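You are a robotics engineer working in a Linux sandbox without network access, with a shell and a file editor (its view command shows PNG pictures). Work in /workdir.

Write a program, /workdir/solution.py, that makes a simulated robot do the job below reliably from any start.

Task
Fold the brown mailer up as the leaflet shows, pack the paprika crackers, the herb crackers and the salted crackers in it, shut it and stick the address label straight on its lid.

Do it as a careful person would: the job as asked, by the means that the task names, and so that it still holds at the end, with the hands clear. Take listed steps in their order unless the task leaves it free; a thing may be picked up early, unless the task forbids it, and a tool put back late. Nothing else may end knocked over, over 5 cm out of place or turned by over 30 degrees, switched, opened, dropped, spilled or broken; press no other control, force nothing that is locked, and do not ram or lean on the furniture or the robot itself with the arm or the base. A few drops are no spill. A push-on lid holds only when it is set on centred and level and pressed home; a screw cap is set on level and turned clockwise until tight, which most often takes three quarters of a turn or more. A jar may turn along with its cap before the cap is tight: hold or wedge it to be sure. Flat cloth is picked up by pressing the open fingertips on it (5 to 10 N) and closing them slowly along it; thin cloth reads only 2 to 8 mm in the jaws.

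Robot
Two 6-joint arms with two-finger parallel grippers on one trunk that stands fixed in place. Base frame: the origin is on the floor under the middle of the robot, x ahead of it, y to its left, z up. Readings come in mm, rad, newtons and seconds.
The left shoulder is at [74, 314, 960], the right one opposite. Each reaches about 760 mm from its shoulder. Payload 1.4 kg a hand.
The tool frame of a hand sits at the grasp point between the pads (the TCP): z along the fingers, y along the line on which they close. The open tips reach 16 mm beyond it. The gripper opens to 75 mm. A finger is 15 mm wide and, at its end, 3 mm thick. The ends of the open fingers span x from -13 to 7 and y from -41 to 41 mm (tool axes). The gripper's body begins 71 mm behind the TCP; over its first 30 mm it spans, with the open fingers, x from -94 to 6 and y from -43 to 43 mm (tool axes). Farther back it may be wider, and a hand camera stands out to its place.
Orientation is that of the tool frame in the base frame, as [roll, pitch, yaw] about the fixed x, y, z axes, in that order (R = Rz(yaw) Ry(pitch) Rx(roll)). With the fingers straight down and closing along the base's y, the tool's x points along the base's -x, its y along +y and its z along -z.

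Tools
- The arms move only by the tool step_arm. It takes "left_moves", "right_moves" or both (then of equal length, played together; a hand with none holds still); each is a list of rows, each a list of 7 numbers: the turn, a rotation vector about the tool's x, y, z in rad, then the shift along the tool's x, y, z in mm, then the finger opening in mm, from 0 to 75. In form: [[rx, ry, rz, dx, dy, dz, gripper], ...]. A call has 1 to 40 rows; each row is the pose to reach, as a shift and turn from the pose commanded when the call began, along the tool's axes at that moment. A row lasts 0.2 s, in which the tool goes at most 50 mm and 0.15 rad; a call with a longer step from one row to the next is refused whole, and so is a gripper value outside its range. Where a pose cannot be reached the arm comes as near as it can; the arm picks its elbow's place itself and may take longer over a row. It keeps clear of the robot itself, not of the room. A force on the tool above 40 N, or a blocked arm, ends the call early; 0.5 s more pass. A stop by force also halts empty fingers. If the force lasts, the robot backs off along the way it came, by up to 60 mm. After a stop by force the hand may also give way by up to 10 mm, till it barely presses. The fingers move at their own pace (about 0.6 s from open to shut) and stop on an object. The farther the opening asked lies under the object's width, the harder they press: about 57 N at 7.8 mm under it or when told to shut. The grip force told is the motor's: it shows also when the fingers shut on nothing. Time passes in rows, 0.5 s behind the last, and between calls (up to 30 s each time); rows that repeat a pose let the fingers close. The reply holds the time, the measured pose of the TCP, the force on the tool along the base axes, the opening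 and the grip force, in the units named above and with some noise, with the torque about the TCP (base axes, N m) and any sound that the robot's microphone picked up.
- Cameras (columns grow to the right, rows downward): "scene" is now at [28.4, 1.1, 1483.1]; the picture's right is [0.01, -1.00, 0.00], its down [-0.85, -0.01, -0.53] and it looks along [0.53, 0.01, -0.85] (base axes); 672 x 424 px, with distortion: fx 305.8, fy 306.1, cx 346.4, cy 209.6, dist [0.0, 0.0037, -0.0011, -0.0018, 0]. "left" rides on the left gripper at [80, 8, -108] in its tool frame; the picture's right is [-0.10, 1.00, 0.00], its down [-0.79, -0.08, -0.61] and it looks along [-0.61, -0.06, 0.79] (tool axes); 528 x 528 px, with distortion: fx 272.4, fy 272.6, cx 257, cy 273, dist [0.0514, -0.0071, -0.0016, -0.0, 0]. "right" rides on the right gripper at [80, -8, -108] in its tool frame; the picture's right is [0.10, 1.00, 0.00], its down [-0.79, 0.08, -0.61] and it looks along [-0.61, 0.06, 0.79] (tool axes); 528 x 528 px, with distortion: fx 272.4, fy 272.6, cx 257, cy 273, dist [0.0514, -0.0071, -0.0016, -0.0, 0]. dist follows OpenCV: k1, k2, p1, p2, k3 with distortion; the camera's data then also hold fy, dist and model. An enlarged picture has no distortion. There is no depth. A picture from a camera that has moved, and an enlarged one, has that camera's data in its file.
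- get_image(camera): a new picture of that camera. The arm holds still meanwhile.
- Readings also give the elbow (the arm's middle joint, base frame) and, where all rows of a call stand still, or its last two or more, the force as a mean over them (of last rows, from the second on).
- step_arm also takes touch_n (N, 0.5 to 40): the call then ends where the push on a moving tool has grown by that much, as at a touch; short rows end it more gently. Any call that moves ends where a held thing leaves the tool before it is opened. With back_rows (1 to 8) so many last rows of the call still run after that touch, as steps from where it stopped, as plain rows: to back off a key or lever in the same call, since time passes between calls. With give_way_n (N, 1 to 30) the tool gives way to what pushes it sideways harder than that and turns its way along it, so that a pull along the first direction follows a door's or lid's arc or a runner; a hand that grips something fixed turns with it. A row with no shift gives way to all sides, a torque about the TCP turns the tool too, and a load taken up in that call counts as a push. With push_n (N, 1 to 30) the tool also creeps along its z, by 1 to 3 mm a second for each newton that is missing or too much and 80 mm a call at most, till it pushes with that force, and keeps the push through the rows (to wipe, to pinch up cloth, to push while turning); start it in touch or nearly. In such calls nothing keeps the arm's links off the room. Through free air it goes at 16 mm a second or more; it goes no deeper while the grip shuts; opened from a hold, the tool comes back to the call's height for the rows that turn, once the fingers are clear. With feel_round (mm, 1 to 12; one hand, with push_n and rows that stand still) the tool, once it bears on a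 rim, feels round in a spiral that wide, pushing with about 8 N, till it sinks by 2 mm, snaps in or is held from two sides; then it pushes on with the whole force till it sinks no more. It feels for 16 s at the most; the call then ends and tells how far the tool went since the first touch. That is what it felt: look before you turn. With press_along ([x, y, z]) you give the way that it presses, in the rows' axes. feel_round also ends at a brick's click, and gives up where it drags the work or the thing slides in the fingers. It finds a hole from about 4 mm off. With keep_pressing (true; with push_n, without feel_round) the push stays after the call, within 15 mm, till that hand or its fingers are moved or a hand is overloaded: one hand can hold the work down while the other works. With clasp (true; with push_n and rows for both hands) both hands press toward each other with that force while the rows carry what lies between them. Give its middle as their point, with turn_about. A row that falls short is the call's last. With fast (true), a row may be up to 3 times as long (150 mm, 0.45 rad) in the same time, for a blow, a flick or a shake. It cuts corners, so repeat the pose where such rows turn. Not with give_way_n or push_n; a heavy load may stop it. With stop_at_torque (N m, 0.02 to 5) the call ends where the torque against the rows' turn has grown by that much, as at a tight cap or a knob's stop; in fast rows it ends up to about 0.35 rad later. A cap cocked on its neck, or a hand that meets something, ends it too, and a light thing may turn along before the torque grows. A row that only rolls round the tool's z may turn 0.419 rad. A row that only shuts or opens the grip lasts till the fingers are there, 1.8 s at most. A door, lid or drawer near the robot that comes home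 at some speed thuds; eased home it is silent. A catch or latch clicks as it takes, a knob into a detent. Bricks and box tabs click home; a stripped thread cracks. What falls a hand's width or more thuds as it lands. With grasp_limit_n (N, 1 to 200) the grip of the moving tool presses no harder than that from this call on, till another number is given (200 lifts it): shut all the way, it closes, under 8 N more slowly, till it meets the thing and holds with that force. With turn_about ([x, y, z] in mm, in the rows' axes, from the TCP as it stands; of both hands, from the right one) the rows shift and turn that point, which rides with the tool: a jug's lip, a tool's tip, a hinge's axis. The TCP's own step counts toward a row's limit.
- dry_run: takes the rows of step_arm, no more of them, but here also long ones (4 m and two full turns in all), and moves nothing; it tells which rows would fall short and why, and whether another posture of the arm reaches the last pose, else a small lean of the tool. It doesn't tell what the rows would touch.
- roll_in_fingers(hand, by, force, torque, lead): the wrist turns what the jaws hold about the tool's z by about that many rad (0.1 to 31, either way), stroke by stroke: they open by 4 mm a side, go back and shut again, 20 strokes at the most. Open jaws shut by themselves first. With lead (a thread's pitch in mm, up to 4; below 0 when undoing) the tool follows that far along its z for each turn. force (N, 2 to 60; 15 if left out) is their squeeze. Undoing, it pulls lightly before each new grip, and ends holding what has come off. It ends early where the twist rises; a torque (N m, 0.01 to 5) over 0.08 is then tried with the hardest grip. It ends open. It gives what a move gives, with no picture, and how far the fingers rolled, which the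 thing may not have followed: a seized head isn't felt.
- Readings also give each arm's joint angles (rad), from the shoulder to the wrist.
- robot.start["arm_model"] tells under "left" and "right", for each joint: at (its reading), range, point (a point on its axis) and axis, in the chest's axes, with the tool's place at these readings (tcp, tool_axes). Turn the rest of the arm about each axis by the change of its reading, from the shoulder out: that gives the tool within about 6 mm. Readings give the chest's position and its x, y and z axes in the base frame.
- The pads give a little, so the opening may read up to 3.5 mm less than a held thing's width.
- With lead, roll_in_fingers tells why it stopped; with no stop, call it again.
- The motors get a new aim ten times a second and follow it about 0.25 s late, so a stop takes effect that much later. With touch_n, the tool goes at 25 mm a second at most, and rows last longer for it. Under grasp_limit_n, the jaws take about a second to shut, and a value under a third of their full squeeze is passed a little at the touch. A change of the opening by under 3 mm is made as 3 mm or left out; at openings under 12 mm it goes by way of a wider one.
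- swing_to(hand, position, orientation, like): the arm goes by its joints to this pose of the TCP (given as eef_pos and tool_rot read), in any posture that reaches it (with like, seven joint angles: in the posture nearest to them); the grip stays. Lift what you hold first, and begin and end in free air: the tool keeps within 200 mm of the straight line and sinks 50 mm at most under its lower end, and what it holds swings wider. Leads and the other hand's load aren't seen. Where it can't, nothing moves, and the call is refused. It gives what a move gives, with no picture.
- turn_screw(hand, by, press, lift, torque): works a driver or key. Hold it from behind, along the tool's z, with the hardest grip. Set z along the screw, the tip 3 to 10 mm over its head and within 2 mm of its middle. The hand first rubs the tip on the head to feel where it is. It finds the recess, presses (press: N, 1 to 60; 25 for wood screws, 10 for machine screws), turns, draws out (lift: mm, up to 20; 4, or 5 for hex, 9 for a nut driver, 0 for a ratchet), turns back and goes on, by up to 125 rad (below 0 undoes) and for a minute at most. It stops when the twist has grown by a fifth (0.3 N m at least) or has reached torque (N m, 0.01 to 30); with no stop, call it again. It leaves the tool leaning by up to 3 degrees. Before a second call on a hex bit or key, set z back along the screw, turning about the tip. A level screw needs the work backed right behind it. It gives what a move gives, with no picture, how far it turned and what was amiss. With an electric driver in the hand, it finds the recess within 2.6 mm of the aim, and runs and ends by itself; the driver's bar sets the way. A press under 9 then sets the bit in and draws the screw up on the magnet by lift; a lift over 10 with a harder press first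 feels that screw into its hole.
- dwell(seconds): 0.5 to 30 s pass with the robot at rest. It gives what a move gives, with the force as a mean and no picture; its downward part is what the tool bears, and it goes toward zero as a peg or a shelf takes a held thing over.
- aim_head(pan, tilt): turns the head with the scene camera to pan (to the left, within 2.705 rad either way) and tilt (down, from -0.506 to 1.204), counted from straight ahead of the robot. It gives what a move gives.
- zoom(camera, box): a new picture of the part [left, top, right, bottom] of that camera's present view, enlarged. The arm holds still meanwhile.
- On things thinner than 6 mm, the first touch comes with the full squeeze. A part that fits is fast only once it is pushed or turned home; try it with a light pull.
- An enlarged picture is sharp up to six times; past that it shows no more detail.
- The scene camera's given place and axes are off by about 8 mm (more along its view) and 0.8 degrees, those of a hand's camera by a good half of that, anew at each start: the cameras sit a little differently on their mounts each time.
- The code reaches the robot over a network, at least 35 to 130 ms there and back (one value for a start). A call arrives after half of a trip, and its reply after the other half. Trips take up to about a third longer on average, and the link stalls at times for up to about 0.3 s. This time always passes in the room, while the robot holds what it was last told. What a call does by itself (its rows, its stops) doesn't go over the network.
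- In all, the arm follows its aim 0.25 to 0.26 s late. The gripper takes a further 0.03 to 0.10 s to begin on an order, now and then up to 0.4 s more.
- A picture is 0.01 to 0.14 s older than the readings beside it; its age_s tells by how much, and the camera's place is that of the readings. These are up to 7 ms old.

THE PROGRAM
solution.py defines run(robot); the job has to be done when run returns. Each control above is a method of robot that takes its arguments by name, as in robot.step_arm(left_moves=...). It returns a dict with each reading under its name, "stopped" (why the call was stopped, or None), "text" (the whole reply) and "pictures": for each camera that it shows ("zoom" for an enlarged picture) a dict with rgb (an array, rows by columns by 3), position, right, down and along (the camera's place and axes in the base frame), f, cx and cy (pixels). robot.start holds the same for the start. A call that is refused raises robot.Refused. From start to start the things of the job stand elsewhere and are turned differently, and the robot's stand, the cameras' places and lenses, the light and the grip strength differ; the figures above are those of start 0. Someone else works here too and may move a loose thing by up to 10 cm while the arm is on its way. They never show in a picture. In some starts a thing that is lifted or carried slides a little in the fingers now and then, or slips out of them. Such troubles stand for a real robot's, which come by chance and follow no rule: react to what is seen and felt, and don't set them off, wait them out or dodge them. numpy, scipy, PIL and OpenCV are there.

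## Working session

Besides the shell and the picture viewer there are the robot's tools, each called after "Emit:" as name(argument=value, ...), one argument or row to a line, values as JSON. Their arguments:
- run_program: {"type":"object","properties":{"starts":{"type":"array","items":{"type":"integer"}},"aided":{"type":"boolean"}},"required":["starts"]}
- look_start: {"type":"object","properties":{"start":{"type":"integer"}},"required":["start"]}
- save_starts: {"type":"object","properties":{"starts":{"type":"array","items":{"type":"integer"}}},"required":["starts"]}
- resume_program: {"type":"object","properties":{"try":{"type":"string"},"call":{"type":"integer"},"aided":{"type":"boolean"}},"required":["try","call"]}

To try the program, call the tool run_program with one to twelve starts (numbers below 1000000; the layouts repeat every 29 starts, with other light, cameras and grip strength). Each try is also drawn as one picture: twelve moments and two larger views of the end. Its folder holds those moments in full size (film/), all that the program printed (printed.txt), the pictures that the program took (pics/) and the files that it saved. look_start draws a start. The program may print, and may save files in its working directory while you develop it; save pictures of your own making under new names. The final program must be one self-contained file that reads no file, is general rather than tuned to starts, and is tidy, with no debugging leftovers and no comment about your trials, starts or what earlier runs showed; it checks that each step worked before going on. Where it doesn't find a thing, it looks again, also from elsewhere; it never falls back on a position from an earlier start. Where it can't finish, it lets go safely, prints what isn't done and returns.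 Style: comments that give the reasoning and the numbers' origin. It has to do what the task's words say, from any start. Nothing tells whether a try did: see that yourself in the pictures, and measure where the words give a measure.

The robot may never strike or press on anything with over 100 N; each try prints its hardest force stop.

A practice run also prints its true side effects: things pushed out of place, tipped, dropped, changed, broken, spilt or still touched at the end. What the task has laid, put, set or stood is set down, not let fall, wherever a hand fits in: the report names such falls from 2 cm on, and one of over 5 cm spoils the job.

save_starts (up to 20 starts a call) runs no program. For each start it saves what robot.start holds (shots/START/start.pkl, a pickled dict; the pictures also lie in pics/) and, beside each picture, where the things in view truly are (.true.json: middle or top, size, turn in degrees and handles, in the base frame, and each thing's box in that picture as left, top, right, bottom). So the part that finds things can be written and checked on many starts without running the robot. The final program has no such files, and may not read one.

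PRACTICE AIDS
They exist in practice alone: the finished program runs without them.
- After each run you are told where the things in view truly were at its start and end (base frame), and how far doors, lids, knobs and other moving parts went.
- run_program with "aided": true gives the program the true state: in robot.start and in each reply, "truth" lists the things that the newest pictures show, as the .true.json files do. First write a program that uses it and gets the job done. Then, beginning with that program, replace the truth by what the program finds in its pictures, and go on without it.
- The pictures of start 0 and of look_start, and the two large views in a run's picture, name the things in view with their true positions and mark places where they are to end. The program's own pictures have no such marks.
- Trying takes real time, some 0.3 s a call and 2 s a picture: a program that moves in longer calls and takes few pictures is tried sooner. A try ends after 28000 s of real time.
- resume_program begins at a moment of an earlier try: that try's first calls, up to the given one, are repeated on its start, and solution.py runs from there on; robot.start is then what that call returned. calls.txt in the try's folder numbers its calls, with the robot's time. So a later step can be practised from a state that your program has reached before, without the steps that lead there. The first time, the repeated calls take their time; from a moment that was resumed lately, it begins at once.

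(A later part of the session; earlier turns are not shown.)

```bash
cd /workdir && cat m/j_track.py m/k_job.py
```

```text
# ------------------------------------------------------------------ following the mailer

# A state of the mailer is its place (x, y, turn) followed by the angles of its panels.
ORDER = list(PANELS)
PARENT = [ORDER.index(panel.parent or 'base') for panel in PANELS.values()]
OUTLINES = [np.pad(panel.outline, ((0, 0), (0, 1))) for panel in PANELS.values()]
PANEL_MAP = np.full((600, 600), -1, np.int8)  # which panel lies at each millimetre of the blank, counted from -300
for index, outline in enumerate(OUTLINES):
    cv2.fillPoly(PANEL_MAP, [np.round(outline[:, 1::-1] + 300).astype(np.int32)], index)
# From, to and step of the angles at which panels are sought; a step moves their far end by some 5 mm.
FOLDS = {'base': (0, 50, 1.5), 'front': (0, 106, 4), 'back': (0, 95, 1.5), 'lid': (-10, 93, 2), 'tuck': (-10, 116, 4),
         'ear': (0, 111, 4), 'outer': (0, 95, 3), 'top': (0, 95, 5), 'inner': (0, 111, 5), 'wing': (-15, 176, 5)}


def panel_at(points):
    cells = np.clip(points + 300.5, 0, 599).astype(np.int16)
    return PANEL_MAP[cells[..., 0], cells[..., 1]]


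def make_rims():
    """Points on the panels' edges: the point, its outward normal, its panel, and whether it lies on a crease."""
    rims = []
    for index, panel in enumerate(PANELS.values()):
        for P, out in zip(*edge_points(panel.outline, 6)):
            beyond = panel_at(P + 1.5 * out)
            if index and (beyond <= index or PARENT[beyond] != index):  # a crease belongs to the outer panel
                rims.append((P, out, index, beyond == PARENT[index]))
    return [np.array(column) for column in zip(*rims)]


EDGE, EDGE_NORMAL, EDGE_PANEL, ON_CREASE = make_rims()


def hanging_on(index):
    """A panel and all that turn with it."""
    found = [index]
    for k in range(index + 1, len(ORDER)):
        found += [k] * (PARENT[k] in found)
    return found


class Sight:
    """A picture of the scene camera's, and how well states of the mailer fit it."""

    def __init__(self, view, hands):
        self.view, self.table_z = view, hands.table_z
        logs = view.logs()
        # The table is the brightest thing; the card's red exceeds its blue by 0.65 more than the table's does.
        brown, weakest = logs[..., 0] - logs[..., 2], logs.min(-1)
        card = np.clip((brown - np.median(brown[weakest > np.percentile(weakest, 80)]) - 0.36) / 0.2, -1, 1)
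        # Nothing is known where an arm may hide the card, or where the shelf under the table has its colour.
        arms = np.zeros(card.shape, np.uint8)
        for hand, arm in hands.arms.items():
            balls = arm.balls(hands.true_joints(hand), hands.width(hand))
            depths = (balls - view.P) @ view.R[:, 2]
            for pixel, radius in zip(view.project(balls), (RADII + 22) * view.focal[0] / depths):
                cv2.circle(arms, tuple(np.clip(pixel, -9999, 9999).astype(int).tolist()), int(radius), 1, -1)
        hidden = cv2.morphologyEx(arms * (card < 0), cv2.MORPH_OPEN, np.ones((4, 4)))
        hidden = cv2.dilate(hidden, np.ones((7, 7)))
        floor = np.array(rectangle(hands.edge_x - 150, hands.edge_x - 5, -700, 700))
        below = cv2.fillPoly(np.zeros_like(arms), [view.project(np.c_[floor, [self.table_z] * 4]).astype(np.int32)], 1)
        self.card = np.where(hidden | below, np.nan, card).astype(np.float32)
        self.coarse = cv2.resize(np.nan_to_num(self.card), None, fx=0.25, fy=0.25, interpolation=cv2.INTER_AREA)
        # The squared slopes of the brightness tell how much of an edge there is in any direction.
        dy, dx = np.gradient(logs.mean(-1))
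        self.slopes = cv2.GaussianBlur(np.dstack([dx * dx, 2 * dx * dy, dy * dy]), (0, 0), 1.0)
        self.slopes[np.isnan(self.card)] = np.nan

    def poses(self, states):
        """Turn and shift of each panel in the room, for each of the states."""
        poses = folded(dict(zip(ORDER, states.T[3:]))).values()
        turn = rot(Z, states[:, 2])[:, None]
        origin = np.c_[states[:, :2], np.full(len(states), self.table_z)][:, None]
        return turn @ np.stack([R for R, _ in poses], 1), origin + apply(turn, np.stack([t for _, t in poses], 1))

    def edges(self, states, chosen):
        """Of the chosen edge points: pixel, normal, how far the card's thickness reaches, length (all in pixels),
        and what lies just beyond them: nothing (0), more card (1), or card in front (2)."""
        R, t = self.poses(states)
        Re, view = R[:, EDGE_PANEL[chosen]], self.view
        P = apply(Re, EDGE[chosen]) + t[:, EDGE_PANEL[chosen]]
        pixels, outward = view.project(P), apply(Re, EDGE_NORMAL[chosen])
        along = view.project(P + np.cross(Re[..., 2], outward)) - pixels
        out = unit(along[..., ::-1] * [-1, 1] + 1e-9)
        out *= np.sign(((view.project(P + outward) - pixels) * out).sum(-1) + 1e-9)[..., None]
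        scale = view.focal[0] / ((P - view.P) @ view.R[:, 2])
        thick = CARD / 2 * np.where(ON_CREASE[chosen], scale, np.abs(((view.project(P + Re[..., 2]) - pixels) * out).sum(-1)))
        # Follow the line of sight that passes 2.5 mm outside the edge, in each panel's own frame.
        ray = (P + 2.5 * out @ view.R[:, :2].T - view.P).astype(np.float32)[:, None] @ R.astype(np.float32)
        eye = ((view.P - t)[..., None, :] @ R).astype(np.float32)
        share = -eye[..., 2] / (ray[..., 2] + 1e-6)
        met = panel_at(eye[..., :2] + share[..., None] * ray[..., :2]) == np.arange(len(ORDER))[:, None]
        nearest = np.where(met, share, 9).min(1)
        return pixels, out, thick, 6 * norm(along), (nearest < 9) + 1 * (nearest < 0.9965)

    def evidence(self, pixels, out, thick, beyond, width):
        """From 0 to 1: an outline shows as the end of the card's colour, an edge over more card as any sharp line."""
        inside, outside = (sample(self.card, pixels + (thick + k)[..., None] * out) for k in (-width, width))
        squares = np.stack([out[..., 0] ** 2, out[..., 0] * out[..., 1], out[..., 1] ** 2], -1)
        sharp = np.sqrt(np.abs((sample(self.slopes, pixels) * squares).sum(-1)))
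        return np.select([beyond == 0, beyond == 1], [(inside - outside) / 2, sharp / (sharp + 0.05)], np.nan)

    def silhouettes(self, states):
        R, t = self.poses(states)
        corners = [np.round(self.view.project(outline @ transposed(R[:, k]) + t[:, k, None]) * 4 - 6).astype(np.int32)
                   for k, outline in enumerate(OUTLINES)]
        masks = np.zeros((len(states),) + self.coarse.shape, np.uint8)
        for k, mask in enumerate(masks):
            for outline in corners:
                cv2.fillPoly(mask, [outline[k]], 1, shift=4)
        return masks

    def scores(self, states, panels=None):
        """Card-coloured area that the states cover, plus the length of these panels' edges that show.
        If all panels count, edges that fall on one line share what that line is worth."""
        chosen = slice(None) if panels is None else np.isin(EDGE_PANEL, panels)
        pixels, out, thick, length, beyond = self.edges(states, chosen)
        shown = self.evidence(pixels, out, thick, beyond, 3) - np.where(ON_CREASE[chosen], 0.25, 0.4)
        if panels is None:
            apart = pixels[:, None] - pixels[:, :, None]
            across = np.abs((apart * out[:, :, None]).sum(-1))
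            same = (across < 5) & (norm(apart) ** 2 - across ** 2 < length[:, None] ** 2 / 4) & (shown > 0)[:, None]
            shown /= np.maximum(1, (same & (np.abs(out @ transposed(out)) > 0.9)).sum(-1) * (shown > 0))
        return (self.silhouettes(states) * self.coarse).sum((1, 2)) * 0.6 + np.nansum(shown * length, 1)

    def scan(self, state, name, belief, trust):
        """Try one panel at all its angles; to leave the believed one, it has to score more by `trust`."""
        index = ORDER.index(name)
        angles = np.r_[state[3 + index], np.arange(*FOLDS[name.split()[-1]])]
        states = np.tile(state, (len(angles), 1))
        states[:, 3 + index] = angles
        doubt = trust * np.minimum(1, np.abs(angles - belief) / 25)
        rough = self.scores(states, hanging_on(index)) - doubt
        peaks = (rough >= np.roll(rough, 1)) & (rough >= np.roll(rough, -1)) & (rough > rough[0] - 80)
        best = [0] + [k for k in np.argsort(-rough) if peaks[k] and abs(angles[k] - angles[0]) > 3][:3]
        return states[best[np.argmax(self.scores(states[best]) - doubt[best])]] if best[1:] else state

    def fit(self, belief, trust):
        """`trust` tells for the panels that can move how much their believed angle counts."""
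        tried = [self.refine(belief, trust, (20, 12, 6, 3))]
        # Scans at a wrong place mislead, so the second round begins at the believed angles again.
        for afresh in (False, True, False):
            state = before = np.r_[tried[-1][:3], belief[3:]] if afresh else tried[-1]
            for name in trust:
                state = self.scan(state, name, belief[3 + ORDER.index(name)], trust[name])
            if not afresh and (state == before).all():
                break
            tried.append(self.refine(state, trust, (12, 6, 3)))
        doubt = np.minimum(1, np.abs(tried - belief)[:, 3:] / 25) @ [trust.get(name, 0) for name in ORDER]
        return tried[np.argmax(self.scores(np.array(tried)) - doubt)]

    def refine(self, state, loose, reaches):
        """Pull the visible edges onto those found near them; the `loose` panels may be some degrees off."""
        start, spread = state, np.r_[8, 8, 4, [6 if name in loose else 1 for name in ORDER]]
        for reach in reaches:
            pixels, out, thick, length, beyond = (value[0] for value in self.edges(state[None], slice(None)))
            steps = np.arange(-reach - 1, reach + 1.01, 0.5)
            seen = self.evidence(pixels[:, None] + steps[:, None] * out[:, None], out[:, None], thick[:, None],
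                                 beyond[:, None], 1.5)
            best = np.argmax(np.nan_to_num(seen) * np.exp(-0.5 * (steps / reach / 1.5) ** 2), 1)
            peak = seen[np.arange(len(seen)), best]
            found = (peak > np.where(ON_CREASE, 0.3, 0.4)) & (np.abs(steps[best]) <= reach)
            near = np.maximum(0, np.nan_to_num(seen - 0.8 * peak[:, None])) * (np.abs(steps - steps[best, None]) <= 3)
            target = (pixels + out * ((near @ steps) / (near.sum(1) + 1e-9))[:, None])[found]
            weight = np.where(beyond == 0, 1, np.where(ON_CREASE, 0.3, 0.6))[found]

            def misses(x):
                R, t = self.poses(state + x)
                there = self.view.project(apply(R[:, EDGE_PANEL[found]], EDGE[found]) + t[:, EDGE_PANEL[found]])
                return np.c_[((there - target) * out[found]).sum(-1) * weight, 5 * (state + x - start) / spread]
            state = state + newton_step(misses, len(state), reach / 3, len(state))[0]
        return state

    def share_seen(self, state):
        """How much of the outline that is in view lies on the card's edge."""
        pixels, out, thick, length, beyond = self.edges(state[None], slice(None))
        seen = self.evidence(pixels, out, thick, beyond, 3)
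        counted = (beyond == 0) & np.isfinite(seen)
        return length[counted & (seen > 0.4)].sum() / (length[counted].sum() + 30)

    def search(self, state, name, angles):
        """From far off: for each of these angles of one panel, the state at the place that fits best."""
        height, width = self.coarse.shape
        image = np.pad(self.coarse, ((height // 2,) * 2, (width // 2,) * 2))
        P, view, found = np.r_[state[:2], self.table_z + 20], self.view, []
        for angle in angles:
            states = state + np.arange(-48, 49, 4)[:, None] * (np.arange(len(state)) == 2)
            states[:, 3 + ORDER.index(name)] = angle
            peaks = [cv2.minMaxLoc(cv2.matchTemplate(image, mask.astype(np.float32), cv2.TM_CCORR))
                     for mask in self.silhouettes(states)]
            best = np.argmax([peak[1] for peak in peaks])
            pixel = view.project(P) + 4 * np.subtract(peaks[best][3], (width // 2, height // 2))
            ray = view.R @ np.r_[(pixel - view.middle) / view.focal, 1]
            found.append(np.r_[(view.P + ray * (P[2] - view.P[2]) / ray[2])[:2], states[best, 2:]])
        return np.array(found)


# ------------------------------------------------------------------ the job

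BOXES = ('paprika', 'herb', 'salted')
HEAD_TILT = 1.03  # rad; shows the table from its edge to the leaflet


class Job(Hands):
    """The hands, and what the cameras have told about the room and the mailer."""

    def __init__(self, robot):
        super().__init__(robot)
        self.scene = None  # the scene camera's whole picture, as last taken
        self.scene_shift, self.scene_turn, self.eyes = np.zeros(3), np.eye(3), None  # calibrated
        self.lead = 'left'  # the hand that begins
        self.rolled, self.packed, self.labelled = set(), {}, False
        self.progress = 0  # how many steps are done

    def corrected(self, picture):
        view = View(picture)
        view.P, view.R = view.P + self.scene_shift, self.scene_turn @ view.R
        return view

    def overview(self):
        self.scene = self.corrected(self.robot.get_image(camera='scene')['pictures']['scene'])
        return self.scene

    def zoom_on(self, points, margin=0):
        """An enlarged scene picture that shows these points of the room."""
        pixels = self.scene.project(np.vstack([points + shift for shift in grid((-margin, margin), (-margin, margin), 0)]))
        size = self.scene.size
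        half = size * np.clip((np.ptp(pixels, axis=0) / size).max(), 1 / 6, 1) / 2  # beyond six times there is no more detail
        middle = np.clip((pixels.min(0) + pixels.max(0)) / 2, half, size - half)
        return self.corrected(self.robot.zoom(camera='scene', box=np.r_[middle - half, middle + half].tolist())['pictures']['zoom'])

    def find_blank(self):
        for pan in (0, 0.35, -0.35):
            self.robot.aim_head(pan=pan, tilt=HEAD_TILT)
            place = find_blank(self.overview(), self.table_z)
            if place is not None:
                return place
        raise Trouble('the flat mailer is not to be seen')

    def survey(self):
        """Find everything, and calibrate the arms and cameras on the blank."""
        for hand in sorted(SIDE, key=lambda hand: -SIDE[hand] * self.reply[hand + '_eef_pos'][1]):
            self.swing(hand, park_joints(SIDE[hand]))
        self.scene_shift, self.scene_turn = np.zeros(3), np.eye(3)
        self.place = self.find_blank()
        self.find_things()
        before = self.zoom_on(self.card() @ self.axes.T + self.origin, 35)
        mounts = {hand: camera_mount(self.robot.start, hand) for hand in SIDE}
        shots, drags = {hand: [] for hand in SIDE}, {hand: [] for hand in SIDE}
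        for hand in SIDE:
            for q in viewpoints(self, hand, View(self.robot.start['pictures'][hand]), mounts[hand], 11):
                rows = self.transit_rows(hand, self.waypoint(hand, q, 75))
                self.play({hand: rows + rows[-1:]})
                shots[hand].append(View(self.robot.get_image(camera=hand)['pictures'][hand]))
                drags[hand].append(rows[-1].drag)
            self.move(hand)
        if norm(find_blank(self.overview(), self.table_z) - self.place) > 8:
            raise Trouble('the blank was moved during the calibration')
        fit = Calibration(self.place, mounts, before, shots, {hand: np.array(drags[hand]) for hand in SIDE})
        if not fit.solve():
            raise Trouble('the calibration does not fit')
        self.scene_shift, self.scene_turn, self.place, self.table_z = fit.room(fit.x)
        self.eyes = {hand: fit.arm(hand, fit.x)[4:] for hand in SIDE}
        for hand, arm in self.arms.items():
            arm.offset, arm.sag, arm.shift, arm.tilt = fit.arm(hand, fit.x)[:4]
            arm.rest_at(arm.row.command, arm.row.opening)
        self.overview()
        self.find_things()
        self.lead = choose_lead(self)

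    def find_things(self):
        """The table's edge, and the obstacles on it. The leaflet stands at least 50 mm behind the blank."""
        self.edge_x = find_table_edge(self.scene, self.table_z)
        if self.edge_x is None:
            raise Trouble("the table's edge is not to be seen")
        behind = (self.card() @ self.axes.T + self.origin)[:, 0].max() + 45
        self.things['leaflet'] = Block(np.array([behind + 100, self.place[1], self.table_z + 150]), np.eye(3),
                                       np.array([100, 240, 150]))
        self.locate_tray()
        self.locate_feeder(find_feeder(self.scene, self.table_z, self.edge_x))

    def locate_tray(self):
        place = find_tray(self.scene, self.table_z, self.edge_x)
        if place is not None:
            self.things['tray'] = Block(np.array([*place[:2], self.table_z + TRAY[2] / 2]), rot(Z, place[2]), TRAY / 2)

    def locate_feeder(self, label):
        if label is not None:
            axes, length = rot(Z, label[2]), LABEL[0] / 2 + FEEDER_BEHIND + FEEDER[0] / 2
            centre = np.array([*label[:2], self.table_z + FEEDER[2] / 2]) + axes[:, 0] * (length - LABEL[0]) / 2
            self.things['feeder'] = Block(centre, axes, np.array([length, *FEEDER[1:]]) / 2)

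    @property
    def belief(self):
        return np.r_[self.place, list(self.angles.values())]

    def sight_of(self, state, margin=35):
        card = card_points(dict(zip(PANELS, state[3:])))
        return Sight(self.zoom_on(card @ rot(Z, state[2]).T + [*state[:2], self.table_z], margin), self)

    def loose_panels(self):
        """A rolled side fixes its own panels and both walls."""
        return [name for name in ORDER[1:] if not any(
            name in ('front', 'back') or name.startswith(side) and 'wing' not in name for side in self.rolled)]

    def look(self, *doubtful):
        """Update the mailer's place and folds; the doubtful folds may well be other than thought."""
        trust = {name: 12 if name in doubtful else 60 for name in ['base'] * ('base' in doubtful) + self.loose_panels()}
        sight = self.sight_of(self.belief)
        state = sight.fit(self.belief, trust)
        for margin in (130, 400):
            if sight.share_seen(state) > 0.78:
                break
            # It is not where it was thought: search ever more of the table, with the largest panel at any angle.
            wide, name = self.sight_of(self.belief, margin), 'lid' if self.rolled else 'back'
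            states = self.belief[None]
            for _ in range(2):
                states = wide.search(states[0], name, np.r_[self.angles[name], 0:91:10])
                states = states[np.argsort(-wide.scores(states))]
            states = np.array([state] + [wide.fit(guess, trust) for guess in states[:2]])
            state = states[wide.scores(states).argmax()]
            sight = self.sight_of(state)
            state = sight.fit(state, trust)
        if sight.share_seen(state) < 0.6:
            raise Trouble('the mailer is not to be made out')
        self.place = state[:3]
        self.angles.update(zip(PANELS, state[3:]))

    def look_afresh(self):
        self.look(*ORDER[1:])

    def stays_put(self):
        """Whether the mailer is still where it was last seen; an arm may hide much of it."""
        sight = self.sight_of(self.belief)
        state = sight.refine(self.belief, self.loose_panels(), (20, 12, 6, 3))
        return np.abs(state[:3] - self.place).max() < 6 and sight.share_seen(state) > 0.5

    def expect_grip(self, hand, low=1.3, high=4.5):
        if not low < self.width(hand) < high:
            raise Trouble(f'the {hand} hand has not got what it should hold')

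    def expect_at(self, hand, within):
        if self.miss(hand) > within:
            raise Trouble(f'the {hand} hand has not got where it should be')

    def hears_click(self):
        """Whether something has clicked since this was last asked."""
        heard, self.heard = self.heard, ''
        return 'click' in heard

    def find_box(self, name, packed=False):
        """x, y, height of the underside and turn of a cracker box, or None. It is sought first where it should be."""
        tray = self.things.get('tray')
        areas = [(self.place[:2], (100, 115))] * packed + ([(tray.centre[:2], (170, 170))] if tray else [])
        areas += [((self.edge_x + x, y), (150, 170)) for x in (120, 360) for y in (300, 60, 540, -180)]
        for middle, half in areas:
            view = self.zoom_on(np.r_[middle, self.table_z][None], max(half))
            place = find_crackers(view, name, self.table_z + TRAY[2], self.edge_x, middle=middle, half=half)
            if place is not None:
                on_tray = tray and block_gap(np.r_[place[:2], tray.centre[2]], tray) < 0
                inside = (np.abs((place - self.place) @ self.axes)[:2] < (WALL_X, SIDE_Y)).all()
                floor = TRAY[2] - CRACKERS[2] if on_tray else CARD * inside
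                return np.array([*place[:2], self.table_z + floor, place[2]])
        return None

    def hand_view(self, hand):
        view = View(self.robot.get_image(camera=hand)['pictures'][hand])
        P, R = self.arms[hand].pose(self.true_joints(hand))
        view.P, view.R = P + R @ self.eyes[hand][0], R @ self.eyes[hand][1]
        return view

    def find_box_below(self, name, box):
        """The box again, from the hand that hovers over it. If no camera sees it, the hand itself hides it."""
        place = find_crackers(self.hand_view(PACKER), name, box[2] + CRACKERS[2], self.edge_x, middle=box, half=(80, 80))
        if place is not None:
            return np.array([*place[:2], box[2], place[2]])
        seen = self.find_box(name)
        return box if seen is None or norm(seen[:2] - box[:2]) < 25 else seen

    def check_packed(self):
        """A box that is seen to lie away from its slot would be in the lid's way; it has to be packed anew."""
        self.look()
        for name, slot in list(self.packed.items()):
            box = self.find_box(name, packed=True)
            if box is not None:
                x, y, _ = (box[:3] - self.origin) @ self.axes
                if abs(x - 4) > 14 or abs(y - slot) > 16 or abs(sin(box[3] - self.place[2])) > sin(18):
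                    del self.packed[name]

    def find_label(self):
        rough = find_feeder(self.overview(), self.table_z, self.edge_x)
        if rough is not None:
            height = self.table_z + FEEDER[2]
            view = self.zoom_on(np.r_[rough[:2], height][None], 70)
            place, share = fit_rectangle(view, view.logs().mean(-1), rough, LABEL, height * Z)
            if share > 0.6:
                self.locate_feeder(place)
                return place
        raise Trouble('the label is not to be seen')

    def label_in_jaws(self, hand):
        """How far the label sits from where the jaws took it: along, across, and turned."""
        way, axes = self.waypoint(hand, self.true_joints(hand), 0), self.axes @ rot(Y, LABEL_TILT + 1)  # it droops a little
        middle = self.origin + self.axes @ way.P + BITE * axes[:, 0]
        view = self.zoom_on(middle[None], 90)
        place, share = fit_rectangle(view, view.logs().min(-1), np.zeros(3), LABEL, middle, axes, 14)
        return place if share > 0.4 else None

    def find_label_on_lid(self):
        spot = self.origin + self.axes @ LABEL_SPOT
        view = self.zoom_on(spot[None], 80)
        place, share = fit_rectangle(view, view.logs().min(-1), np.r_[spot[:2], self.place[2]], LABEL, spot[2] * Z, reach=15)
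        inside = cover(centred(*LABEL - 10)) @ rot(Z, place[2]).T + [*place[:2], spot[2]]
        red, _, blue = sample(view.logs(), view.project(inside[None]))[0].T
        return place if share > 0.5 and np.median(red - blue) < 0.35 else None  # the card's is about 0.65

    def release(self):
        for hand in SIDE:
            if self.holds[hand]:
                let_go(self, hand, 40, 70)
                self.move(hand)

    def back_off(self, hand):
        """Take the load off, open jaws that grip, and leave along the fingers' line or else upward."""
        arm, width = self.arms[hand], self.width(hand)
        opening = min(75, width + 24) if width > max(1.3, arm.row.opening + 1) else arm.row.opening
        for ways in ([at()], [at(opening=opening)] * 3):
            with suppress(Trouble):
                self.go({hand: ways})
        try:
            self.go({hand: [drawn_back(self.aim(hand), 70)]}, 20)
        except Trouble:
            self.go({hand: [shifted(self.aim(hand), 70 * Z)]}, 20)

    def recover(self):
        """Back the working hand off, then the one that holds the mailer; park both and look at what there is."""
        for hand in sorted(SIDE, key=lambda hand: bool(self.holds[hand])):
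            arm = self.arms[hand]
            if arm.burden and arm.burden.name in BOXES and not BOX_WIDTH[0] < self.width(hand) < BOX_WIDTH[1]:
                arm.burden = None
            with suppress(Trouble):
                if self.holds[hand] == 'lid and wing':
                    (drop_lid if self.angles['lid'] > 15 else leave_lid)(self, hand)
                elif not arm.burden and not arm.parked:
                    self.back_off(hand)
                self.move(hand)
            self.holds[hand] = None
        self.angles['base'] = 0
        self.park()
        self.look_afresh()

    def finish(self):
        """Leave the hands empty and clear; what is still carried goes back to where it was taken."""
        for hand, arm in self.arms.items():
            if arm.burden:
                way = self.waypoint(hand, arm.burden.taken_at, 0)
                self.move(hand, shifted(way, 60 * Z))
                self.go({hand: [way]}, 10)
                arm.burden = None
                let_go(self, hand, 62, 70)
        self.release()
        self.park()

    def steps(self):
        """The leaflet's steps: name, work, and how to tell that it is done. Within a step, the sides
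        are taken in the order that needs the fewest handovers."""
        a, one, two = self.angles, self.lead, other(self.lead)
        steps = [('survey the table', type(self).survey, self.eyes is not None),
                 ('raise the back wall', partial(raise_back, hand=one), a['back'] > 52),
                 ('raise the front wall', partial(raise_front, hand=one), a['front'] > 65)]
        steps += [(f'fold the {hand} ears in', partial(fold_ears, hand=hand),
                   min(a[hand + ' front ear'], a[hand + ' back ear']) > EAR_IN) for hand in (one, two)]
        raised = sum(a[hand + ' outer'] >= FLAP_UP for hand in SIDE)
        steps += [(f'raise side wall {k + 1}', raise_flap, raised > k) for k in range(2)]
        steps += [(f'roll side wall {k + 1} over', roll_side, len(self.rolled) > k) for k in range(2)]
        steps += [(f'pack cracker box {k + 1}', pack_one, len(self.packed) > k) for k in range(len(BOXES))]
        return steps + [("fold the lid's flaps", prepare_lid, min(a['left wing'], a['right wing']) > 75 and a['tuck'] > 38),
                        ('shut the lid', shut, a['lid'] > 86), ('stick the label on', put_label_on, self.labelled)]


def work_through(job, tries=4):
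    left = tries
    while left and job.progress < len(job.steps()):
        name, work, _ = job.steps()[job.progress]
        try:
            work(job)
        except Trouble as trouble:
            print(f'{name}: {trouble}')
            try:
                job.recover()
            except Trouble as trouble:
                print(f'backing off: {trouble}')
        if job.steps()[job.progress][2]:
            job.progress, left = job.progress + 1, tries
        else:
            left -= 1
    with suppress(Trouble):
        job.finish()


def run(robot):
    job = Job(robot)
    work_through(job)
    undone = [name for name, _, _ in job.steps()[job.progress:]]
    print('Not done: ' + ', '.join(undone) if undone else 'The mailer is packed, shut and labelled.')
```

```bash
cd /workdir && cat m/d_vision.py m/e_calib.py m/f_plan.py
```

```text
# ------------------------------------------------------------------ pictures

TABLE_Z = 740.0  # a usual worktop; calibration refines it


class View:
    """A picture with its camera's place P and axes R (right, down, along)."""

    def __init__(self, picture):
        self.rgb = picture['rgb']
        self.P = np.array(picture['position'], float)
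        self.R = Rotation.from_matrix(np.stack([picture[k] for k in ('right', 'down', 'along')], 1)).as_matrix()
        self.focal = np.array([picture['f'], picture.get('fy', picture['f'])])
        self.middle = np.array([picture['cx'], picture['cy']])
        self.dist = picture.get('dist')
        self.size = np.array(self.rgb.shape[1::-1])

    def project(self, points, P=None, R=None):
        d = (points - (self.P if P is None else P)) @ (self.R if R is None else R)
        depth = np.maximum(d[..., 2], 1e-3)
        x, y = d[..., 0] / depth, d[..., 1] / depth
        if self.dist is not None:
            k1, k2, p1, p2, k3 = self.dist
            r2 = np.minimum(x * x + y * y, 3)  # the polynomial means nothing outside the picture
            gain = 1 + k1 * r2 + k2 * r2 ** 2 + k3 * r2 ** 3
            x, y = (x * gain + 2 * p1 * x * y + p2 * (r2 + 2 * x * x),
                    y * gain + p1 * (r2 + 2 * y * y) + 2 * p2 * x * y)
        return np.stack([x, y], -1) * self.focal + self.middle

    def sees(self, pixels, margin=3):
        return ((pixels >= margin) & (pixels < self.size - margin)).all(-1)

    def logs(self, blur=0.7):
        """Logarithms of the colours: their differences do not depend on how bright the light is."""
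        return np.log(cv2.GaussianBlur(self.rgb.astype(np.float32), (0, 0), blur) + 4)


def sample(image, pixels):
    """An image read at a 2-d array of pixel positions; NaN outside it."""
    pixels = np.clip(pixels, -1e4, 1e4).astype(np.float32)
    return cv2.remap(image, pixels[..., 0], pixels[..., 1], cv2.INTER_LINEAR, borderValue=(np.nan,) * 3)


class TopView:
    """An image of the scene camera's redrawn as seen from straight above, true at one height."""

    def __init__(self, view, image, height, middle=(520, 0), half=(380, 640), mm=3.0):
        self.corner, self.mm = np.subtract(middle[:2], half), mm
        x, y = np.mgrid[0:2 * half[0]:mm, 0:2 * half[1]:mm] + self.corner[:, None, None]
        self.x, self.y = x, y
        self.image = sample(image, view.project(np.dstack([x, y, np.full_like(x, height)])))

    def match(self, outline, turns, hole=None, band=12):
        """Where the image is highest just inside an outline and lowest just outside it: x, y, turn; the contrast."""
        image, best = np.nan_to_num(self.image), (None, -np.inf)
        width = int(band / self.mm)
        for turn in turns:
            shapes = [shape @ rot(Z, turn)[:2, :2].T / self.mm for shape in (outline, hole) if shape is not None]
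            low = shapes[0].min(0) - width - 1
            mask = np.zeros((shapes[0].max(0) + width + 2 - low).astype(int), np.uint8)
            for shape, value in zip(shapes, (1, 0)):
                cv2.fillPoly(mask, [np.round((shape - low)[:, ::-1] * 16).astype(np.int32)], value, shift=4)
            brush = np.ones((2 * width + 1,) * 2, np.uint8)
            inside, outside = mask - cv2.erode(mask, brush), cv2.dilate(mask, brush) - mask
            pattern = (inside / inside.sum() - outside / outside.sum()).astype(np.float32)
            _, score, _, spot = cv2.minMaxLoc(cv2.matchTemplate(image, pattern, cv2.TM_CCORR))
            if score > best[1]:
                best = np.r_[self.corner + (spot[::-1] - low) * self.mm, turn], score
        return best


def centred(length, width):
    return np.array(rectangle(-length / 2, length / 2, -width / 2, width / 2))


def find_blank(view, table_z):
    """The card's red is about twice its blue, the table's about the same as its blue."""
    logs = view.logs()
    top = TopView(view, np.clip(logs[..., 0] - logs[..., 2], 0, 0.7), table_z, mm=4.0)
    place, contrast = top.match(BLANK, range(-45, 46, 2))
    return place if contrast > 0.2 else None


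def find_table_edge(view, table_z):
    """The top is brighter than its front face: find the last line right across at which it gets brighter."""
    top = TopView(view, view.logs(0.5).min(-1), table_z, (350, 0), (170, 450), 1.0)
    rise = np.nanpercentile(top.image[6:] - top.image[:-6], 30, axis=1)
    peaks = np.nonzero((rise[1:-1] > 0.03) & (rise[1:-1] >= rise[:-2]) & (rise[1:-1] > rise[2:]))[0]
    return top.x[peaks[-1] + 4, 0] if len(peaks) else None


TRAY = np.array([260.0, 170, 22])  # as high as the boxes on it
FEEDER = np.array([118.0, 120, 75])
FEEDER_BEHIND = 43.0  # from the label's middle to the feeder's
LABEL = np.array([80.0, 60])
CRACKERS = np.array([74.0, 42, 18])


def darkness(view):
    """1 for black and for strong colours, 0 for the table."""
    weakest = view.logs().min(-1)
    return np.clip((np.percentile(weakest, 90) - weakest - 0.3) / 0.5, 0, 1).astype(np.float32)


def find_tray(view, table_z, edge_x):
    top = TopView(view, darkness(view), table_z + 10, mm=4.0)
    top.image[top.x < edge_x] = 0
    place, contrast = top.match(centred(*TRAY[:2]), range(-90, 90, 3))
    return place if contrast > 0.5 else None


def find_feeder(view, table_z, edge_x):
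    """The place of the white label that sticks out of the black feeder, to some millimetres."""
    top = TopView(view, darkness(view), table_z + FEEDER[2])
    top.image[top.x < edge_x] = 0
    place, contrast = top.match(centred(*FEEDER[:2]) + [FEEDER_BEHIND, 0], range(-40, 41, 3), centred(*LABEL))
    return place if contrast > 0.35 else None


def fit_rectangle(view, image, place, size, origin, axes=np.eye(3), reach=10):
    """Move a rectangle in the plane of these axes till its sides lie where the image falls off outward.
    Returns its place, and the share of its sides that do."""
    rim, out = edge_points(centred(*size), 4)
    for reach in (reach, 5, 2.5):
        steps = np.arange(-reach - 1, reach + 1.01, 0.25)
        line = (rim[:, None] + steps[:, None] * out[:, None]) @ rot(Z, place[2]).T + [*place[:2], 0]
        values = np.nan_to_num(sample(image, view.project(origin + line @ axes.T)))
        fall = values[:, :-8] - values[:, 8:]
        found = fall.max(1) > 0.4 * np.percentile(fall.max(1), 75)
        offset = steps[4:-4][fall.argmax(1)][found]
        slopes = np.c_[out[:, :2], np.radians(np.cross(rim, out)[:, 2])][found]
        step, left, _ = newton_step(lambda x: np.c_[x @ slopes.T - offset, x * 0.01], 3, reach / 5)
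        place = place + np.r_[rot(Z, place[2])[:2, :2] @ step[:2], step[2]]
    return place, np.sum(np.abs(left[:-3]) < 1) / len(rim)


def cracker_colour(view, name):
    """How strongly each pixel shows this box's colour; the brown card stays under 0.1."""
    red, green, blue = np.moveaxis(np.log(np.exp(view.logs()) + 12), -1, 0)  # the 12 calms the dark tray's noise
    return {'paprika': red - green - 0.6 * np.maximum(green - blue, 0) - 0.15,
            'herb': green - 0.6 * red - 0.4 * blue, 'salted': blue - red}[name].astype(np.float32)


def find_crackers(view, name, top_z, edge_x, **area):
    """Place and turn (of the long side) of a box that lies flat with its top at top_z; None if there is none."""
    top = TopView(view, cracker_colour(view, name), top_z, mm=1.0, **area)
    mask = ((top.image > 0.25) & (top.x > edge_x)).astype(np.uint8)
    mask = cv2.morphologyEx(cv2.morphologyEx(mask, cv2.MORPH_OPEN, np.ones((2, 2))), cv2.MORPH_CLOSE, np.ones((9, 9)))
    blobs = [cv2.convexHull(c) for c in cv2.findContours(mask, cv2.RETR_EXTERNAL, cv2.CHAIN_APPROX_NONE)[0]]
    blobs = [blob for blob in blobs if 0.5 < cv2.contourArea(blob) / CRACKERS[0] / CRACKERS[1] < 1.9]
    if not blobs:
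        return None
    hull = max(blobs, key=cv2.contourArea)[:, 0, ::-1] + top.corner - 0.5
    # The sides that face the camera widen the blob, so its two far edges place the box.
    toward = (view.P[:2] - hull.mean(0)) * CRACKERS[2] / (view.P[2] - top_z)
    best = None
    for turn in np.arange(-90, 90, 1.0):
        axes = rot(Z, turn)[:2, :2]
        local, side = hull @ axes, toward @ axes
        excess = np.ptp(local, axis=0) - CRACKERS[:2]
        misfit = np.abs(excess - np.clip(excess, 0, np.abs(side))).sum() + 0.3 * excess.sum()
        middle = np.where(side < 0, local.max(0) - CRACKERS[:2] / 2, local.min(0) + CRACKERS[:2] / 2)
        if best is None or misfit < best[0]:
            best = misfit, np.r_[axes @ middle, turn]
    return best[1]


# ------------------------------------------------------------------ calibration

RIM, RIM_NORMAL = edge_points(BLANK, 6)


LEANS = leaning(*np.array([(toward, tilt, spin) for tilt in (0, 20, 35, 45, 55)
                           for toward in (range(-180, 180, 20) if tilt else [0])
                           for spin in range(-180, 180, 20)], float).T)


def viewpoints(hands, hand, view, mount, count):
    """Postures, as unlike each other as can be, from which the hand's camera sees much of the blank."""
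    side = SIDE[hand]
    spots = np.array([(x, y, z) for x in (-40, 40, 120) for y in (-90, 0, 90) for z in (75, 125)], float)
    P = np.repeat(spots @ hands.axes.T + hands.origin, len(LEANS[::7]), 0)
    R = np.tile(LEANS[::7], (len(spots), 1, 1))
    q, room = inverse(side, P, R)
    q, P, R = q[room > 0.25], P[room > 0.25], R[room > 0.25]
    eye = P + R @ mount[0]
    pixels = view.project(RIM[::3] @ hands.axes.T + hands.origin, eye[:, None], R @ mount[1])
    seen = (view.sees(pixels) & (pixels[..., 1] < 0.7 * view.size[1])).mean(1)  # the fingers fill the lower part
    q = q[(seen > 0.45) & (eye[:, 2] > hands.table_z + 140)]
    q = q[hands.clearance(hand, q, 75, card_points({})[::6]) > 40]  # 40 mm: the arm is not calibrated yet
    if len(q) < count:
        raise Trouble('the blank cannot be viewed from enough sides')
    weight = np.array([2, 2, 2, 1.5, 1.5, 1])  # the big joints have less range to show themselves in
    chosen = [np.argmax(norm((q - q.mean(0)) * weight))]
    while len(chosen) < count:
        chosen.append(np.argmax(norm((q[:, None] - q[chosen]) * weight).min(1)))
    tour = [hands.arms[hand].row.q]
    while chosen:
        tour.append(q[chosen.pop(np.argmin(np.abs(q[chosen] - tour[-1]).max(1)))])
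    return tour[1:]


def camera_mount(reply, hand):
    """Place and axes of a hand's camera from the fingertips, as the robot states them."""
    view = View(reply['pictures'][hand])
    R = Rotation.from_euler('xyz', reply[hand + '_tool_rot']).as_matrix()
    return R.T @ (view.P - reply[hand + '_eef_pos']) - TIP * Z, R.T @ view.R


# A camera pose found from the blank, in the blank's frame, with its covariance.
Fix = namedtuple('Fix', 'P R covariance')


def fit_to_blank(view, P, R, reaches):
    """Move a camera (P, R in the blank's frame) till the outline lies on the card's edge; None if it won't."""
    logs = view.logs()
    brown, light = logs[..., 0] - logs[..., 2], logs.mean(-1)
    top, start = RIM + CARD * Z, (P, R)
    for reach in reaches:
        pixels = view.project(top, P, R)
        along = unit(view.project(top + np.cross(Z, RIM_NORMAL), P, R) - pixels + 1e-9)
        out = along[:, ::-1] * [-1, 1]
        steps = np.arange(-reach - 3, reach + 3.01, 0.5)
        line = pixels[:, None] + steps[:, None] * out[:, None]
        B, L = sample(brown, line), sample(light, line)
        # The edge is where brown ends and something no darker begins; that leaves out the fingers.
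        plausible = (L[:, :-8] > np.log(50)) & (L[:, 8:] > L[:, :-8] - 0.1)
        score = np.where(plausible, B[:, :-8] - B[:, 8:], 0) * np.exp(-0.5 * (steps[4:-4] / reach / 1.2) ** 2)
        found = (score.max(1) > 0.17) & ((top - P) @ R[:, 2] > 20)
        # Where the card's cut side faces the camera, the sharp edge is its foot on the table.
        facing = ((P - top) * RIM_NORMAL).sum(1) > 0
        slope = np.nan_to_num(np.where(facing[:, None], np.gradient(np.exp(L), axis=1), -np.gradient(B, axis=1)))
        weights = np.maximum(slope, 0) ** 2 * (np.abs(steps - steps[4:-4][score.argmax(1), None]) <= 2.6)
        found &= weights.sum(1) > 1e-6
        if found.sum() < 40:
            return None
        edge = (pixels + out * ((weights * steps).sum(1) / (weights.sum(1) + 1e-9))[:, None])[found]
        points, out = np.where(facing[:, None], RIM, top)[found], out[found]

        def misses(x):
            eye, axes = P + x[:, :3], exp_rot(x[:, 3:] / 200) @ R  # turns count as mm at 200 mm
            return np.c_[((view.project(points, eye[:, None], axes) - edge) * out).sum(-1), (eye - start[0]) / 30,
                         log_rot(axes @ start[1].T) / 0.14]
        step, left, normal = newton_step(misses, 6, max(0.6, reach / 4))
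        P, R = P + step[:3], exp_rot(step[3:] / 200) @ R
    if np.mean(np.abs(left[:-6]) < 1.2) < 0.85:
        return None
    return Fix(P, R, np.linalg.inv(normal) * 0.8 ** 2)  # an edge point is good to 0.8 px


FINGER_ENDS = np.array([[5.5, -39.7, 0.7], [5.5, 39.7, 0.7]])  # the corners of the open fingers that top their outline


def finger_ends(views, mount):
    """Pixels of both fingertips: of all in the hand's pictures, only the fingers stay dark."""
    brightest = cv2.GaussianBlur(np.max([v.rgb.mean(-1) for v in views], 0), (0, 0), 0.6)
    ends = []
    for u, v in np.round(views[0].project(FINGER_ENDS, *mount)).astype(int):
        patch = cv2.resize(brightest[v - 35:v + 45, u - 35:u + 35], None, fx=4, fy=4)
        dark = patch < (np.percentile(patch, 3) + np.median(patch[:40])) / 2
        row = np.argmax(dark.sum(1) >= 6)
        ends.append((np.array([np.nonzero(dark[row:row + 6])[1].mean(), row]) - 1.5) / 4 + [u - 35, v - 35])
    return np.array(ends)


class Calibration:
    """The errors of both arms and of all three cameras' mounts, and the blank's true place."""

    # How far each may be off (rad, mm). An arm: six joint offsets, the sag of four joints per N m, shift
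    # and tilt of its foot, shift and turn of its camera. The room: shift and turn of the scene camera,
    # the blank's place, the table's height.
    ARM = np.r_[np.radians([1, 1, 1, 2, 2, 2, 0.02, 0.04, 0.15, 0.2]), 8, 3, 3, np.radians([0.3, 0.8]),
                4, 4, 4, np.radians([0.3] * 3)]
    ROOM = np.r_[8, 8, 10, np.radians([0.55] * 3), 40, 40, 5, 2]
    SPREAD = np.r_[ARM, ARM, ROOM]
    USUAL_SAG = np.radians([0, 0.02, 0.02, 0.3, 0.1, 0])
    JITTER = np.radians([0.05, 0.05, 0.07, 0.12, 0.12, 0.1])  # play in the joints that no model explains

    def __init__(self, place, mounts, scene, shots, drags):
        self.guess, self.mounts, self.views = place, mounts, dict(shots, scene=[scene])
        self.ends = {hand: finger_ends(shots[hand], mounts[hand]) for hand in SIDE}
        self.read, self.torque, self.jitter = {}, {}, {'scene': np.zeros((1, 6, 6))}
        for hand, (offset, turn) in mounts.items():
            eye, R = np.array([v.P for v in shots[hand]]), np.array([v.R for v in shots[hand]]) @ turn.T
            q = inverse(SIDE[hand], eye - R @ offset, R)[0]
            self.read[hand], self.torque[hand] = q - BACKLASH * drags[hand], weight_torque(SIDE[hand], q)
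            _, _, points, axes = forward(SIDE[hand], q)
            moves = np.concatenate([np.cross(axes, eye[:, None] - points) @ rot(Z, place[2]),
                                    200 * axes @ rot(Z, place[2])], -1) * self.JITTER[:, None]
            self.jitter[hand] = transposed(moves) @ moves
        self.x = np.zeros(len(self.SPREAD))

    def arm(self, hand, x):
        """Joint offsets, sag, shift and tilt of the foot, and the camera's true place and axes on the hand."""
        p = (x * self.SPREAD)[..., len(self.ARM) * (hand == 'right'):]
        sag = self.USUAL_SAG + p[..., 6:10] @ np.eye(4, 6, 1)
        offset, turn = self.mounts[hand]
        return (p[..., :6], sag, p[..., 10:13], exp_rot(p[..., 13:15] @ np.eye(2, 3)),
                offset + p[..., 15:18], exp_rot(p[..., 18:21]) @ turn)

    def room(self, x):
        """Shift and turn of the scene camera, the blank's place, and the table's height."""
        p = (x * self.SPREAD)[..., 2 * len(self.ARM):]
        return p[..., :3], exp_rot(p[..., 3:6]), self.guess + p[..., 6:9], TABLE_Z + p[..., 9]

    def cameras(self, x):
        """Where each picture was taken from, in the blank's frame, for a batch of parameters."""
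        shift, turn, place, height = self.room(x)
        origin, axes = np.c_[place[:, :2], height][:, None], rot(Z, place[:, 2])
        scene = self.views['scene'][0]
        poses = {'scene': ((scene.P + shift)[:, None], (turn @ scene.R)[:, None])}
        for hand, side in SIDE.items():
            offset, sag, shift, tilt, eye, turn = (part[:, None] for part in self.arm(hand, x))
            P, R, _, _ = forward(side, self.read[hand] + offset + sag * self.torque[hand])
            poses[hand] = apply(tilt, P + apply(R, eye) - shoulder(side)) + shoulder(side) + shift, tilt @ R @ turn
        return {name: ((P - origin) @ axes, transposed(axes)[:, None] @ R) for name, (P, R) in poses.items()}

    def misses(self, x, fixes):
        """All that does not fit, each in units of its own spread."""
        poses, parts = self.cameras(x), [x]
        for (name, k), fix in fixes.items():
            P, R = poses[name]
            root = np.linalg.cholesky(fix.covariance + self.jitter[name][k] + 0.3 ** 2 * np.eye(6))
            parts.append(np.c_[P[:, k] - fix.P, 200 * log_rot(R[:, k] @ fix.R.T)] @ np.linalg.inv(root).T)
        for hand in SIDE:
            eye, turn = self.arm(hand, x)[4:]
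            seen = self.views[hand][0].project(FINGER_ENDS, eye[:, None], turn)
            parts.append((seen - self.ends[hand]).reshape(-1, 4))
        return np.hstack(parts)

    def solve(self):
        """Fit each picture, then everything to all pictures; twice, as the first guess is up to 50 px off."""
        for reaches in ((40, 30, 20, 12, 6, 3, 3), (10, 5, 3, 3)):
            fixes = {(name, k): fit_to_blank(view, P[0, k], R[0, k], reaches)
                     for name, (P, R) in self.cameras(self.x[None]).items() for k, view in enumerate(self.views[name])}
            fixes = {key: fix for key, fix in fixes.items() if fix}
            for scale in (30, 8, 4):
                step, left, _ = newton_step(lambda dx: self.misses(self.x + dx, fixes), len(self.x), scale)
                self.x = self.x + step
        counts = [sum(name == camera for name, _ in fixes) for camera in ('scene', *SIDE)]
        return counts[0] == 1 and min(counts[1:]) >= 6 and np.mean(np.abs(left) > 4) < 0.04


# ------------------------------------------------------------------ planning

class Rehearsal:
    """Stands in for the job while some work is run through: it moves nothing and notes the poses."""

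    def __init__(self, job):
        self.angles, self.holds, self.rolled = dict(job.angles), dict(job.holds), set(job.rolled)
        self.lead, self.arms = job.lead, {hand: Arm(side) for hand, side in SIDE.items()}
        self.tray_room = 0  # how far the card has to be from the tray
        self.aims = {hand: job.aim(hand) for hand in SIDE if job.holds[hand]}
        self.moments, self.lids = [dict(self.aims)], [lid_block(self.angles)]
        self.edge_line = -OVERHANG_AT * X, Y

    def aim(self, hand):
        return loaded(self.aims[hand])

    def move(self, hand, way=None):
        self.aims.pop(hand, None)
        if way:
            self.go({hand: [way]})

    def go(self, ways, *pace, **options):
        for k in range(max(len(way) for way in ways.values())):
            for hand, way in ways.items():
                self.aims[hand] = filled(way[min(k, len(way) - 1)], self.aims.get(hand, at(opening=40)))
            noted = self.moments[-1]
            if any(hand not in noted or norm(way.P - noted[hand].P) + 60 * norm(way.R - noted[hand].R).max()
                   + 1.5 * norm(way.load - noted[hand].load) > 12 for hand, way in self.aims.items()):
                self.moments.append(dict(self.aims))
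                self.lids.append(lid_block(self.angles))

    def release(self):
        self.aims, self.holds = {}, dict.fromkeys(SIDE)

    park = release

    def sense(self, *anything):
        """There is nothing to see, feel or hear in a rehearsal, and all goes well."""
        return True

    def width(self, hand):
        return 0

    def label_in_jaws(self, hand):
        return np.zeros(3)

    look = stays_put = expect_grip = expect_at = hears_click = sense


def lid_block(angles):
    """The lid with its flaps as an obstacle, in the mailer's frame."""
    R, t = folded(angles)['lid']
    return Block(R @ [195, 0, 0] + t, R, np.array([80, 130, 2]))


def shortfall(value, wanted):
    return np.maximum(0, wanted - value) ** 2


def best_place(job, work, places=None):
    """The place for the mailer at which work(job) has the most reach and room, and what is still lacking there."""
    rehearsal = Rehearsal(job)
    work(rehearsal)
    if places is not None:
        return cheapest(job, rehearsal, places)

    def on_table(where):
        return where[where[:, 0] - WALL_X * cos(where[:, 2]) - SIDE_Y * np.abs(sin(where[:, 2])) > job.edge_x]
    places = grid(np.arange(300, 481, 20), job.place[1] + np.arange(-120, 121, 20), np.arange(-50, 51, 10))
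    rough = cheapest(job, rehearsal, on_table(places))[0]
    return cheapest(job, rehearsal, on_table(np.vstack([rough + grid((-10, 0, 10), (-10, 0, 10), (-5, 0, 5)), job.place])))


def cheapest(job, rehearsal, places):
    def in_room(points, where):
        return np.c_[where[:, :2], np.full(len(where), job.table_z)][:, None] + points @ transposed(rot(Z, where[:, 2]))

    # The card has to stay 15 mm from other things, also on its way.
    cost = 0.05 * norm(places[:, :2] - job.place[:2]) + 0.2 * np.abs(places[:, 2] - job.place[2])
    for share, angles in ((0.35, job.angles), (0.7, job.angles), (1, job.angles), (1, rehearsal.angles)):
        card = in_room(card_points(angles, ['base'])[::4], job.place + share * (places - job.place))
        gap = np.min([block_gap(card, block).min(1) for block in job.things.values()], 0)
        cost += 2 * shortfall(gap, 15 * share) + 1000 * (gap < 0)
    if 'tray' in job.things:
        above_tray = job.things['tray']._replace(half=TRAY / 2 + 300 * Z)
        cost += 0.1 * shortfall(block_gap(card, above_tray).min(1), rehearsal.tray_room)
    # Joints should stay 0.3 rad from their limits.
    moments, joints = rehearsal.moments, {}
    used = {hand: np.array([hand in moment for moment in moments]) for hand in SIDE}
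    ways = {hand: [moment[hand] for moment in moments if hand in moment] for hand in SIDE if used[hand].any()}
    kept = np.argsort(cost)[:600]
    places, cost = places[kept], cost[kept]
    for hand, way in ways.items():
        joints[hand], room = job.arms[hand].solve(in_room(np.array([w.P for w in way]), places),
                                                  rot(Z, places[:, 2])[:, None] @ np.array([w.R for w in way]))
        cost += 3000 * shortfall(room.min(1), 0.3) + 3000 * shortfall(room.min(1), 0.1)
    # The arms' clearance is dear to compute, so the places are taken in the order of their cost so far.
    best = None, np.inf
    for batch in np.array_split(np.argsort(cost), len(cost) // 25 + 1):
        if cost[batch[0]] >= best[1]:
            break
        balls = {hand: job.arms[hand].balls(joints[hand][batch], [w.opening for w in way]) for hand, way in ways.items()}
        total = cost[batch] + sum(0.5 * shortfall(job.things_gap(b).min(1), 22) for b in balls.values())
        for hand, way in ways.items():
            loads = 1.25 * np.array([w.load for w in way]).reshape(-1, 2, 3)  # a second try presses harder
            wrench = (loads @ transposed(rot(Z, places[batch, 2]))[:, None]).reshape(len(batch), -1, 6)
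            gaps = job.arms[hand].trunk_gap(joints[hand][batch], [w.opening for w in way], wrench)
            total += 0.5 * shortfall(gaps.min(1) - job.margin, 24)
            # The wrist may brush the standing lid, but not push it over.
            lids = [lid for lid, moment in zip(rehearsal.lids, moments) if hand in moment]
            wrist = (balls[hand][..., -9:, :] - in_room(np.zeros((1, 3)), places[batch])[:, None]) \
                @ rot(Z, places[batch, 2])[:, None]
            gaps = block_gap(wrist, Block(np.array([lid.centre for lid in lids])[:, None],
                                          np.array([lid.axes for lid in lids]), lids[0].half)) - RADII[-9:]
            total += 0.04 * shortfall(gaps.min((1, 2)), 0)
        both = used['left'] & used['right']
        if both.any():
            total += 0.3 * shortfall(arms_gap(*(balls[hand][:, both[used[hand]]] for hand in SIDE)).min(1), 15)
        best = min(best, (places[batch[total.argmin()]], total.min()), key=lambda pair: pair[1])
    return best


def route(job, hand, stations):
    """Waypoints through (fingertip point, card points) stations that keep the hand clear and turn it little."""
    leans = leaning(*(grid(range(40, 181, 20), (25, 40, 52), range(-180, 180, 20)) * [SIDE[hand], 1, 1]).T)
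    turn = np.degrees(np.arccos(np.clip((leans.reshape(-1, 9) @ leans.reshape(-1, 9).T - 1) / 2, -1, 1)))
    total, came_from = np.zeros(len(leans)), []
    for P, card in stations:
        q, room = job.arms[hand].solve(job.origin + job.axes @ P, job.axes @ leans)
        gap = np.full(len(leans), -50.0)
        gap[room > 0.12] = job.clearance(hand, q[room > 0.12], 0, card[norm(card - P) < 150])
        onward = total[:, None] + turn ** 2 / 100 + turn / 10
        came_from.append(onward.argmin(0))
        total = onward.min(0) + shortfall(gap, 12)
    chosen = [total.argmin()]
    for before in came_from[:0:-1]:
        chosen.insert(0, before[chosen[0]])
    return [at(P, leans[k], 0) for (P, _), k in zip(stations, chosen)]
```

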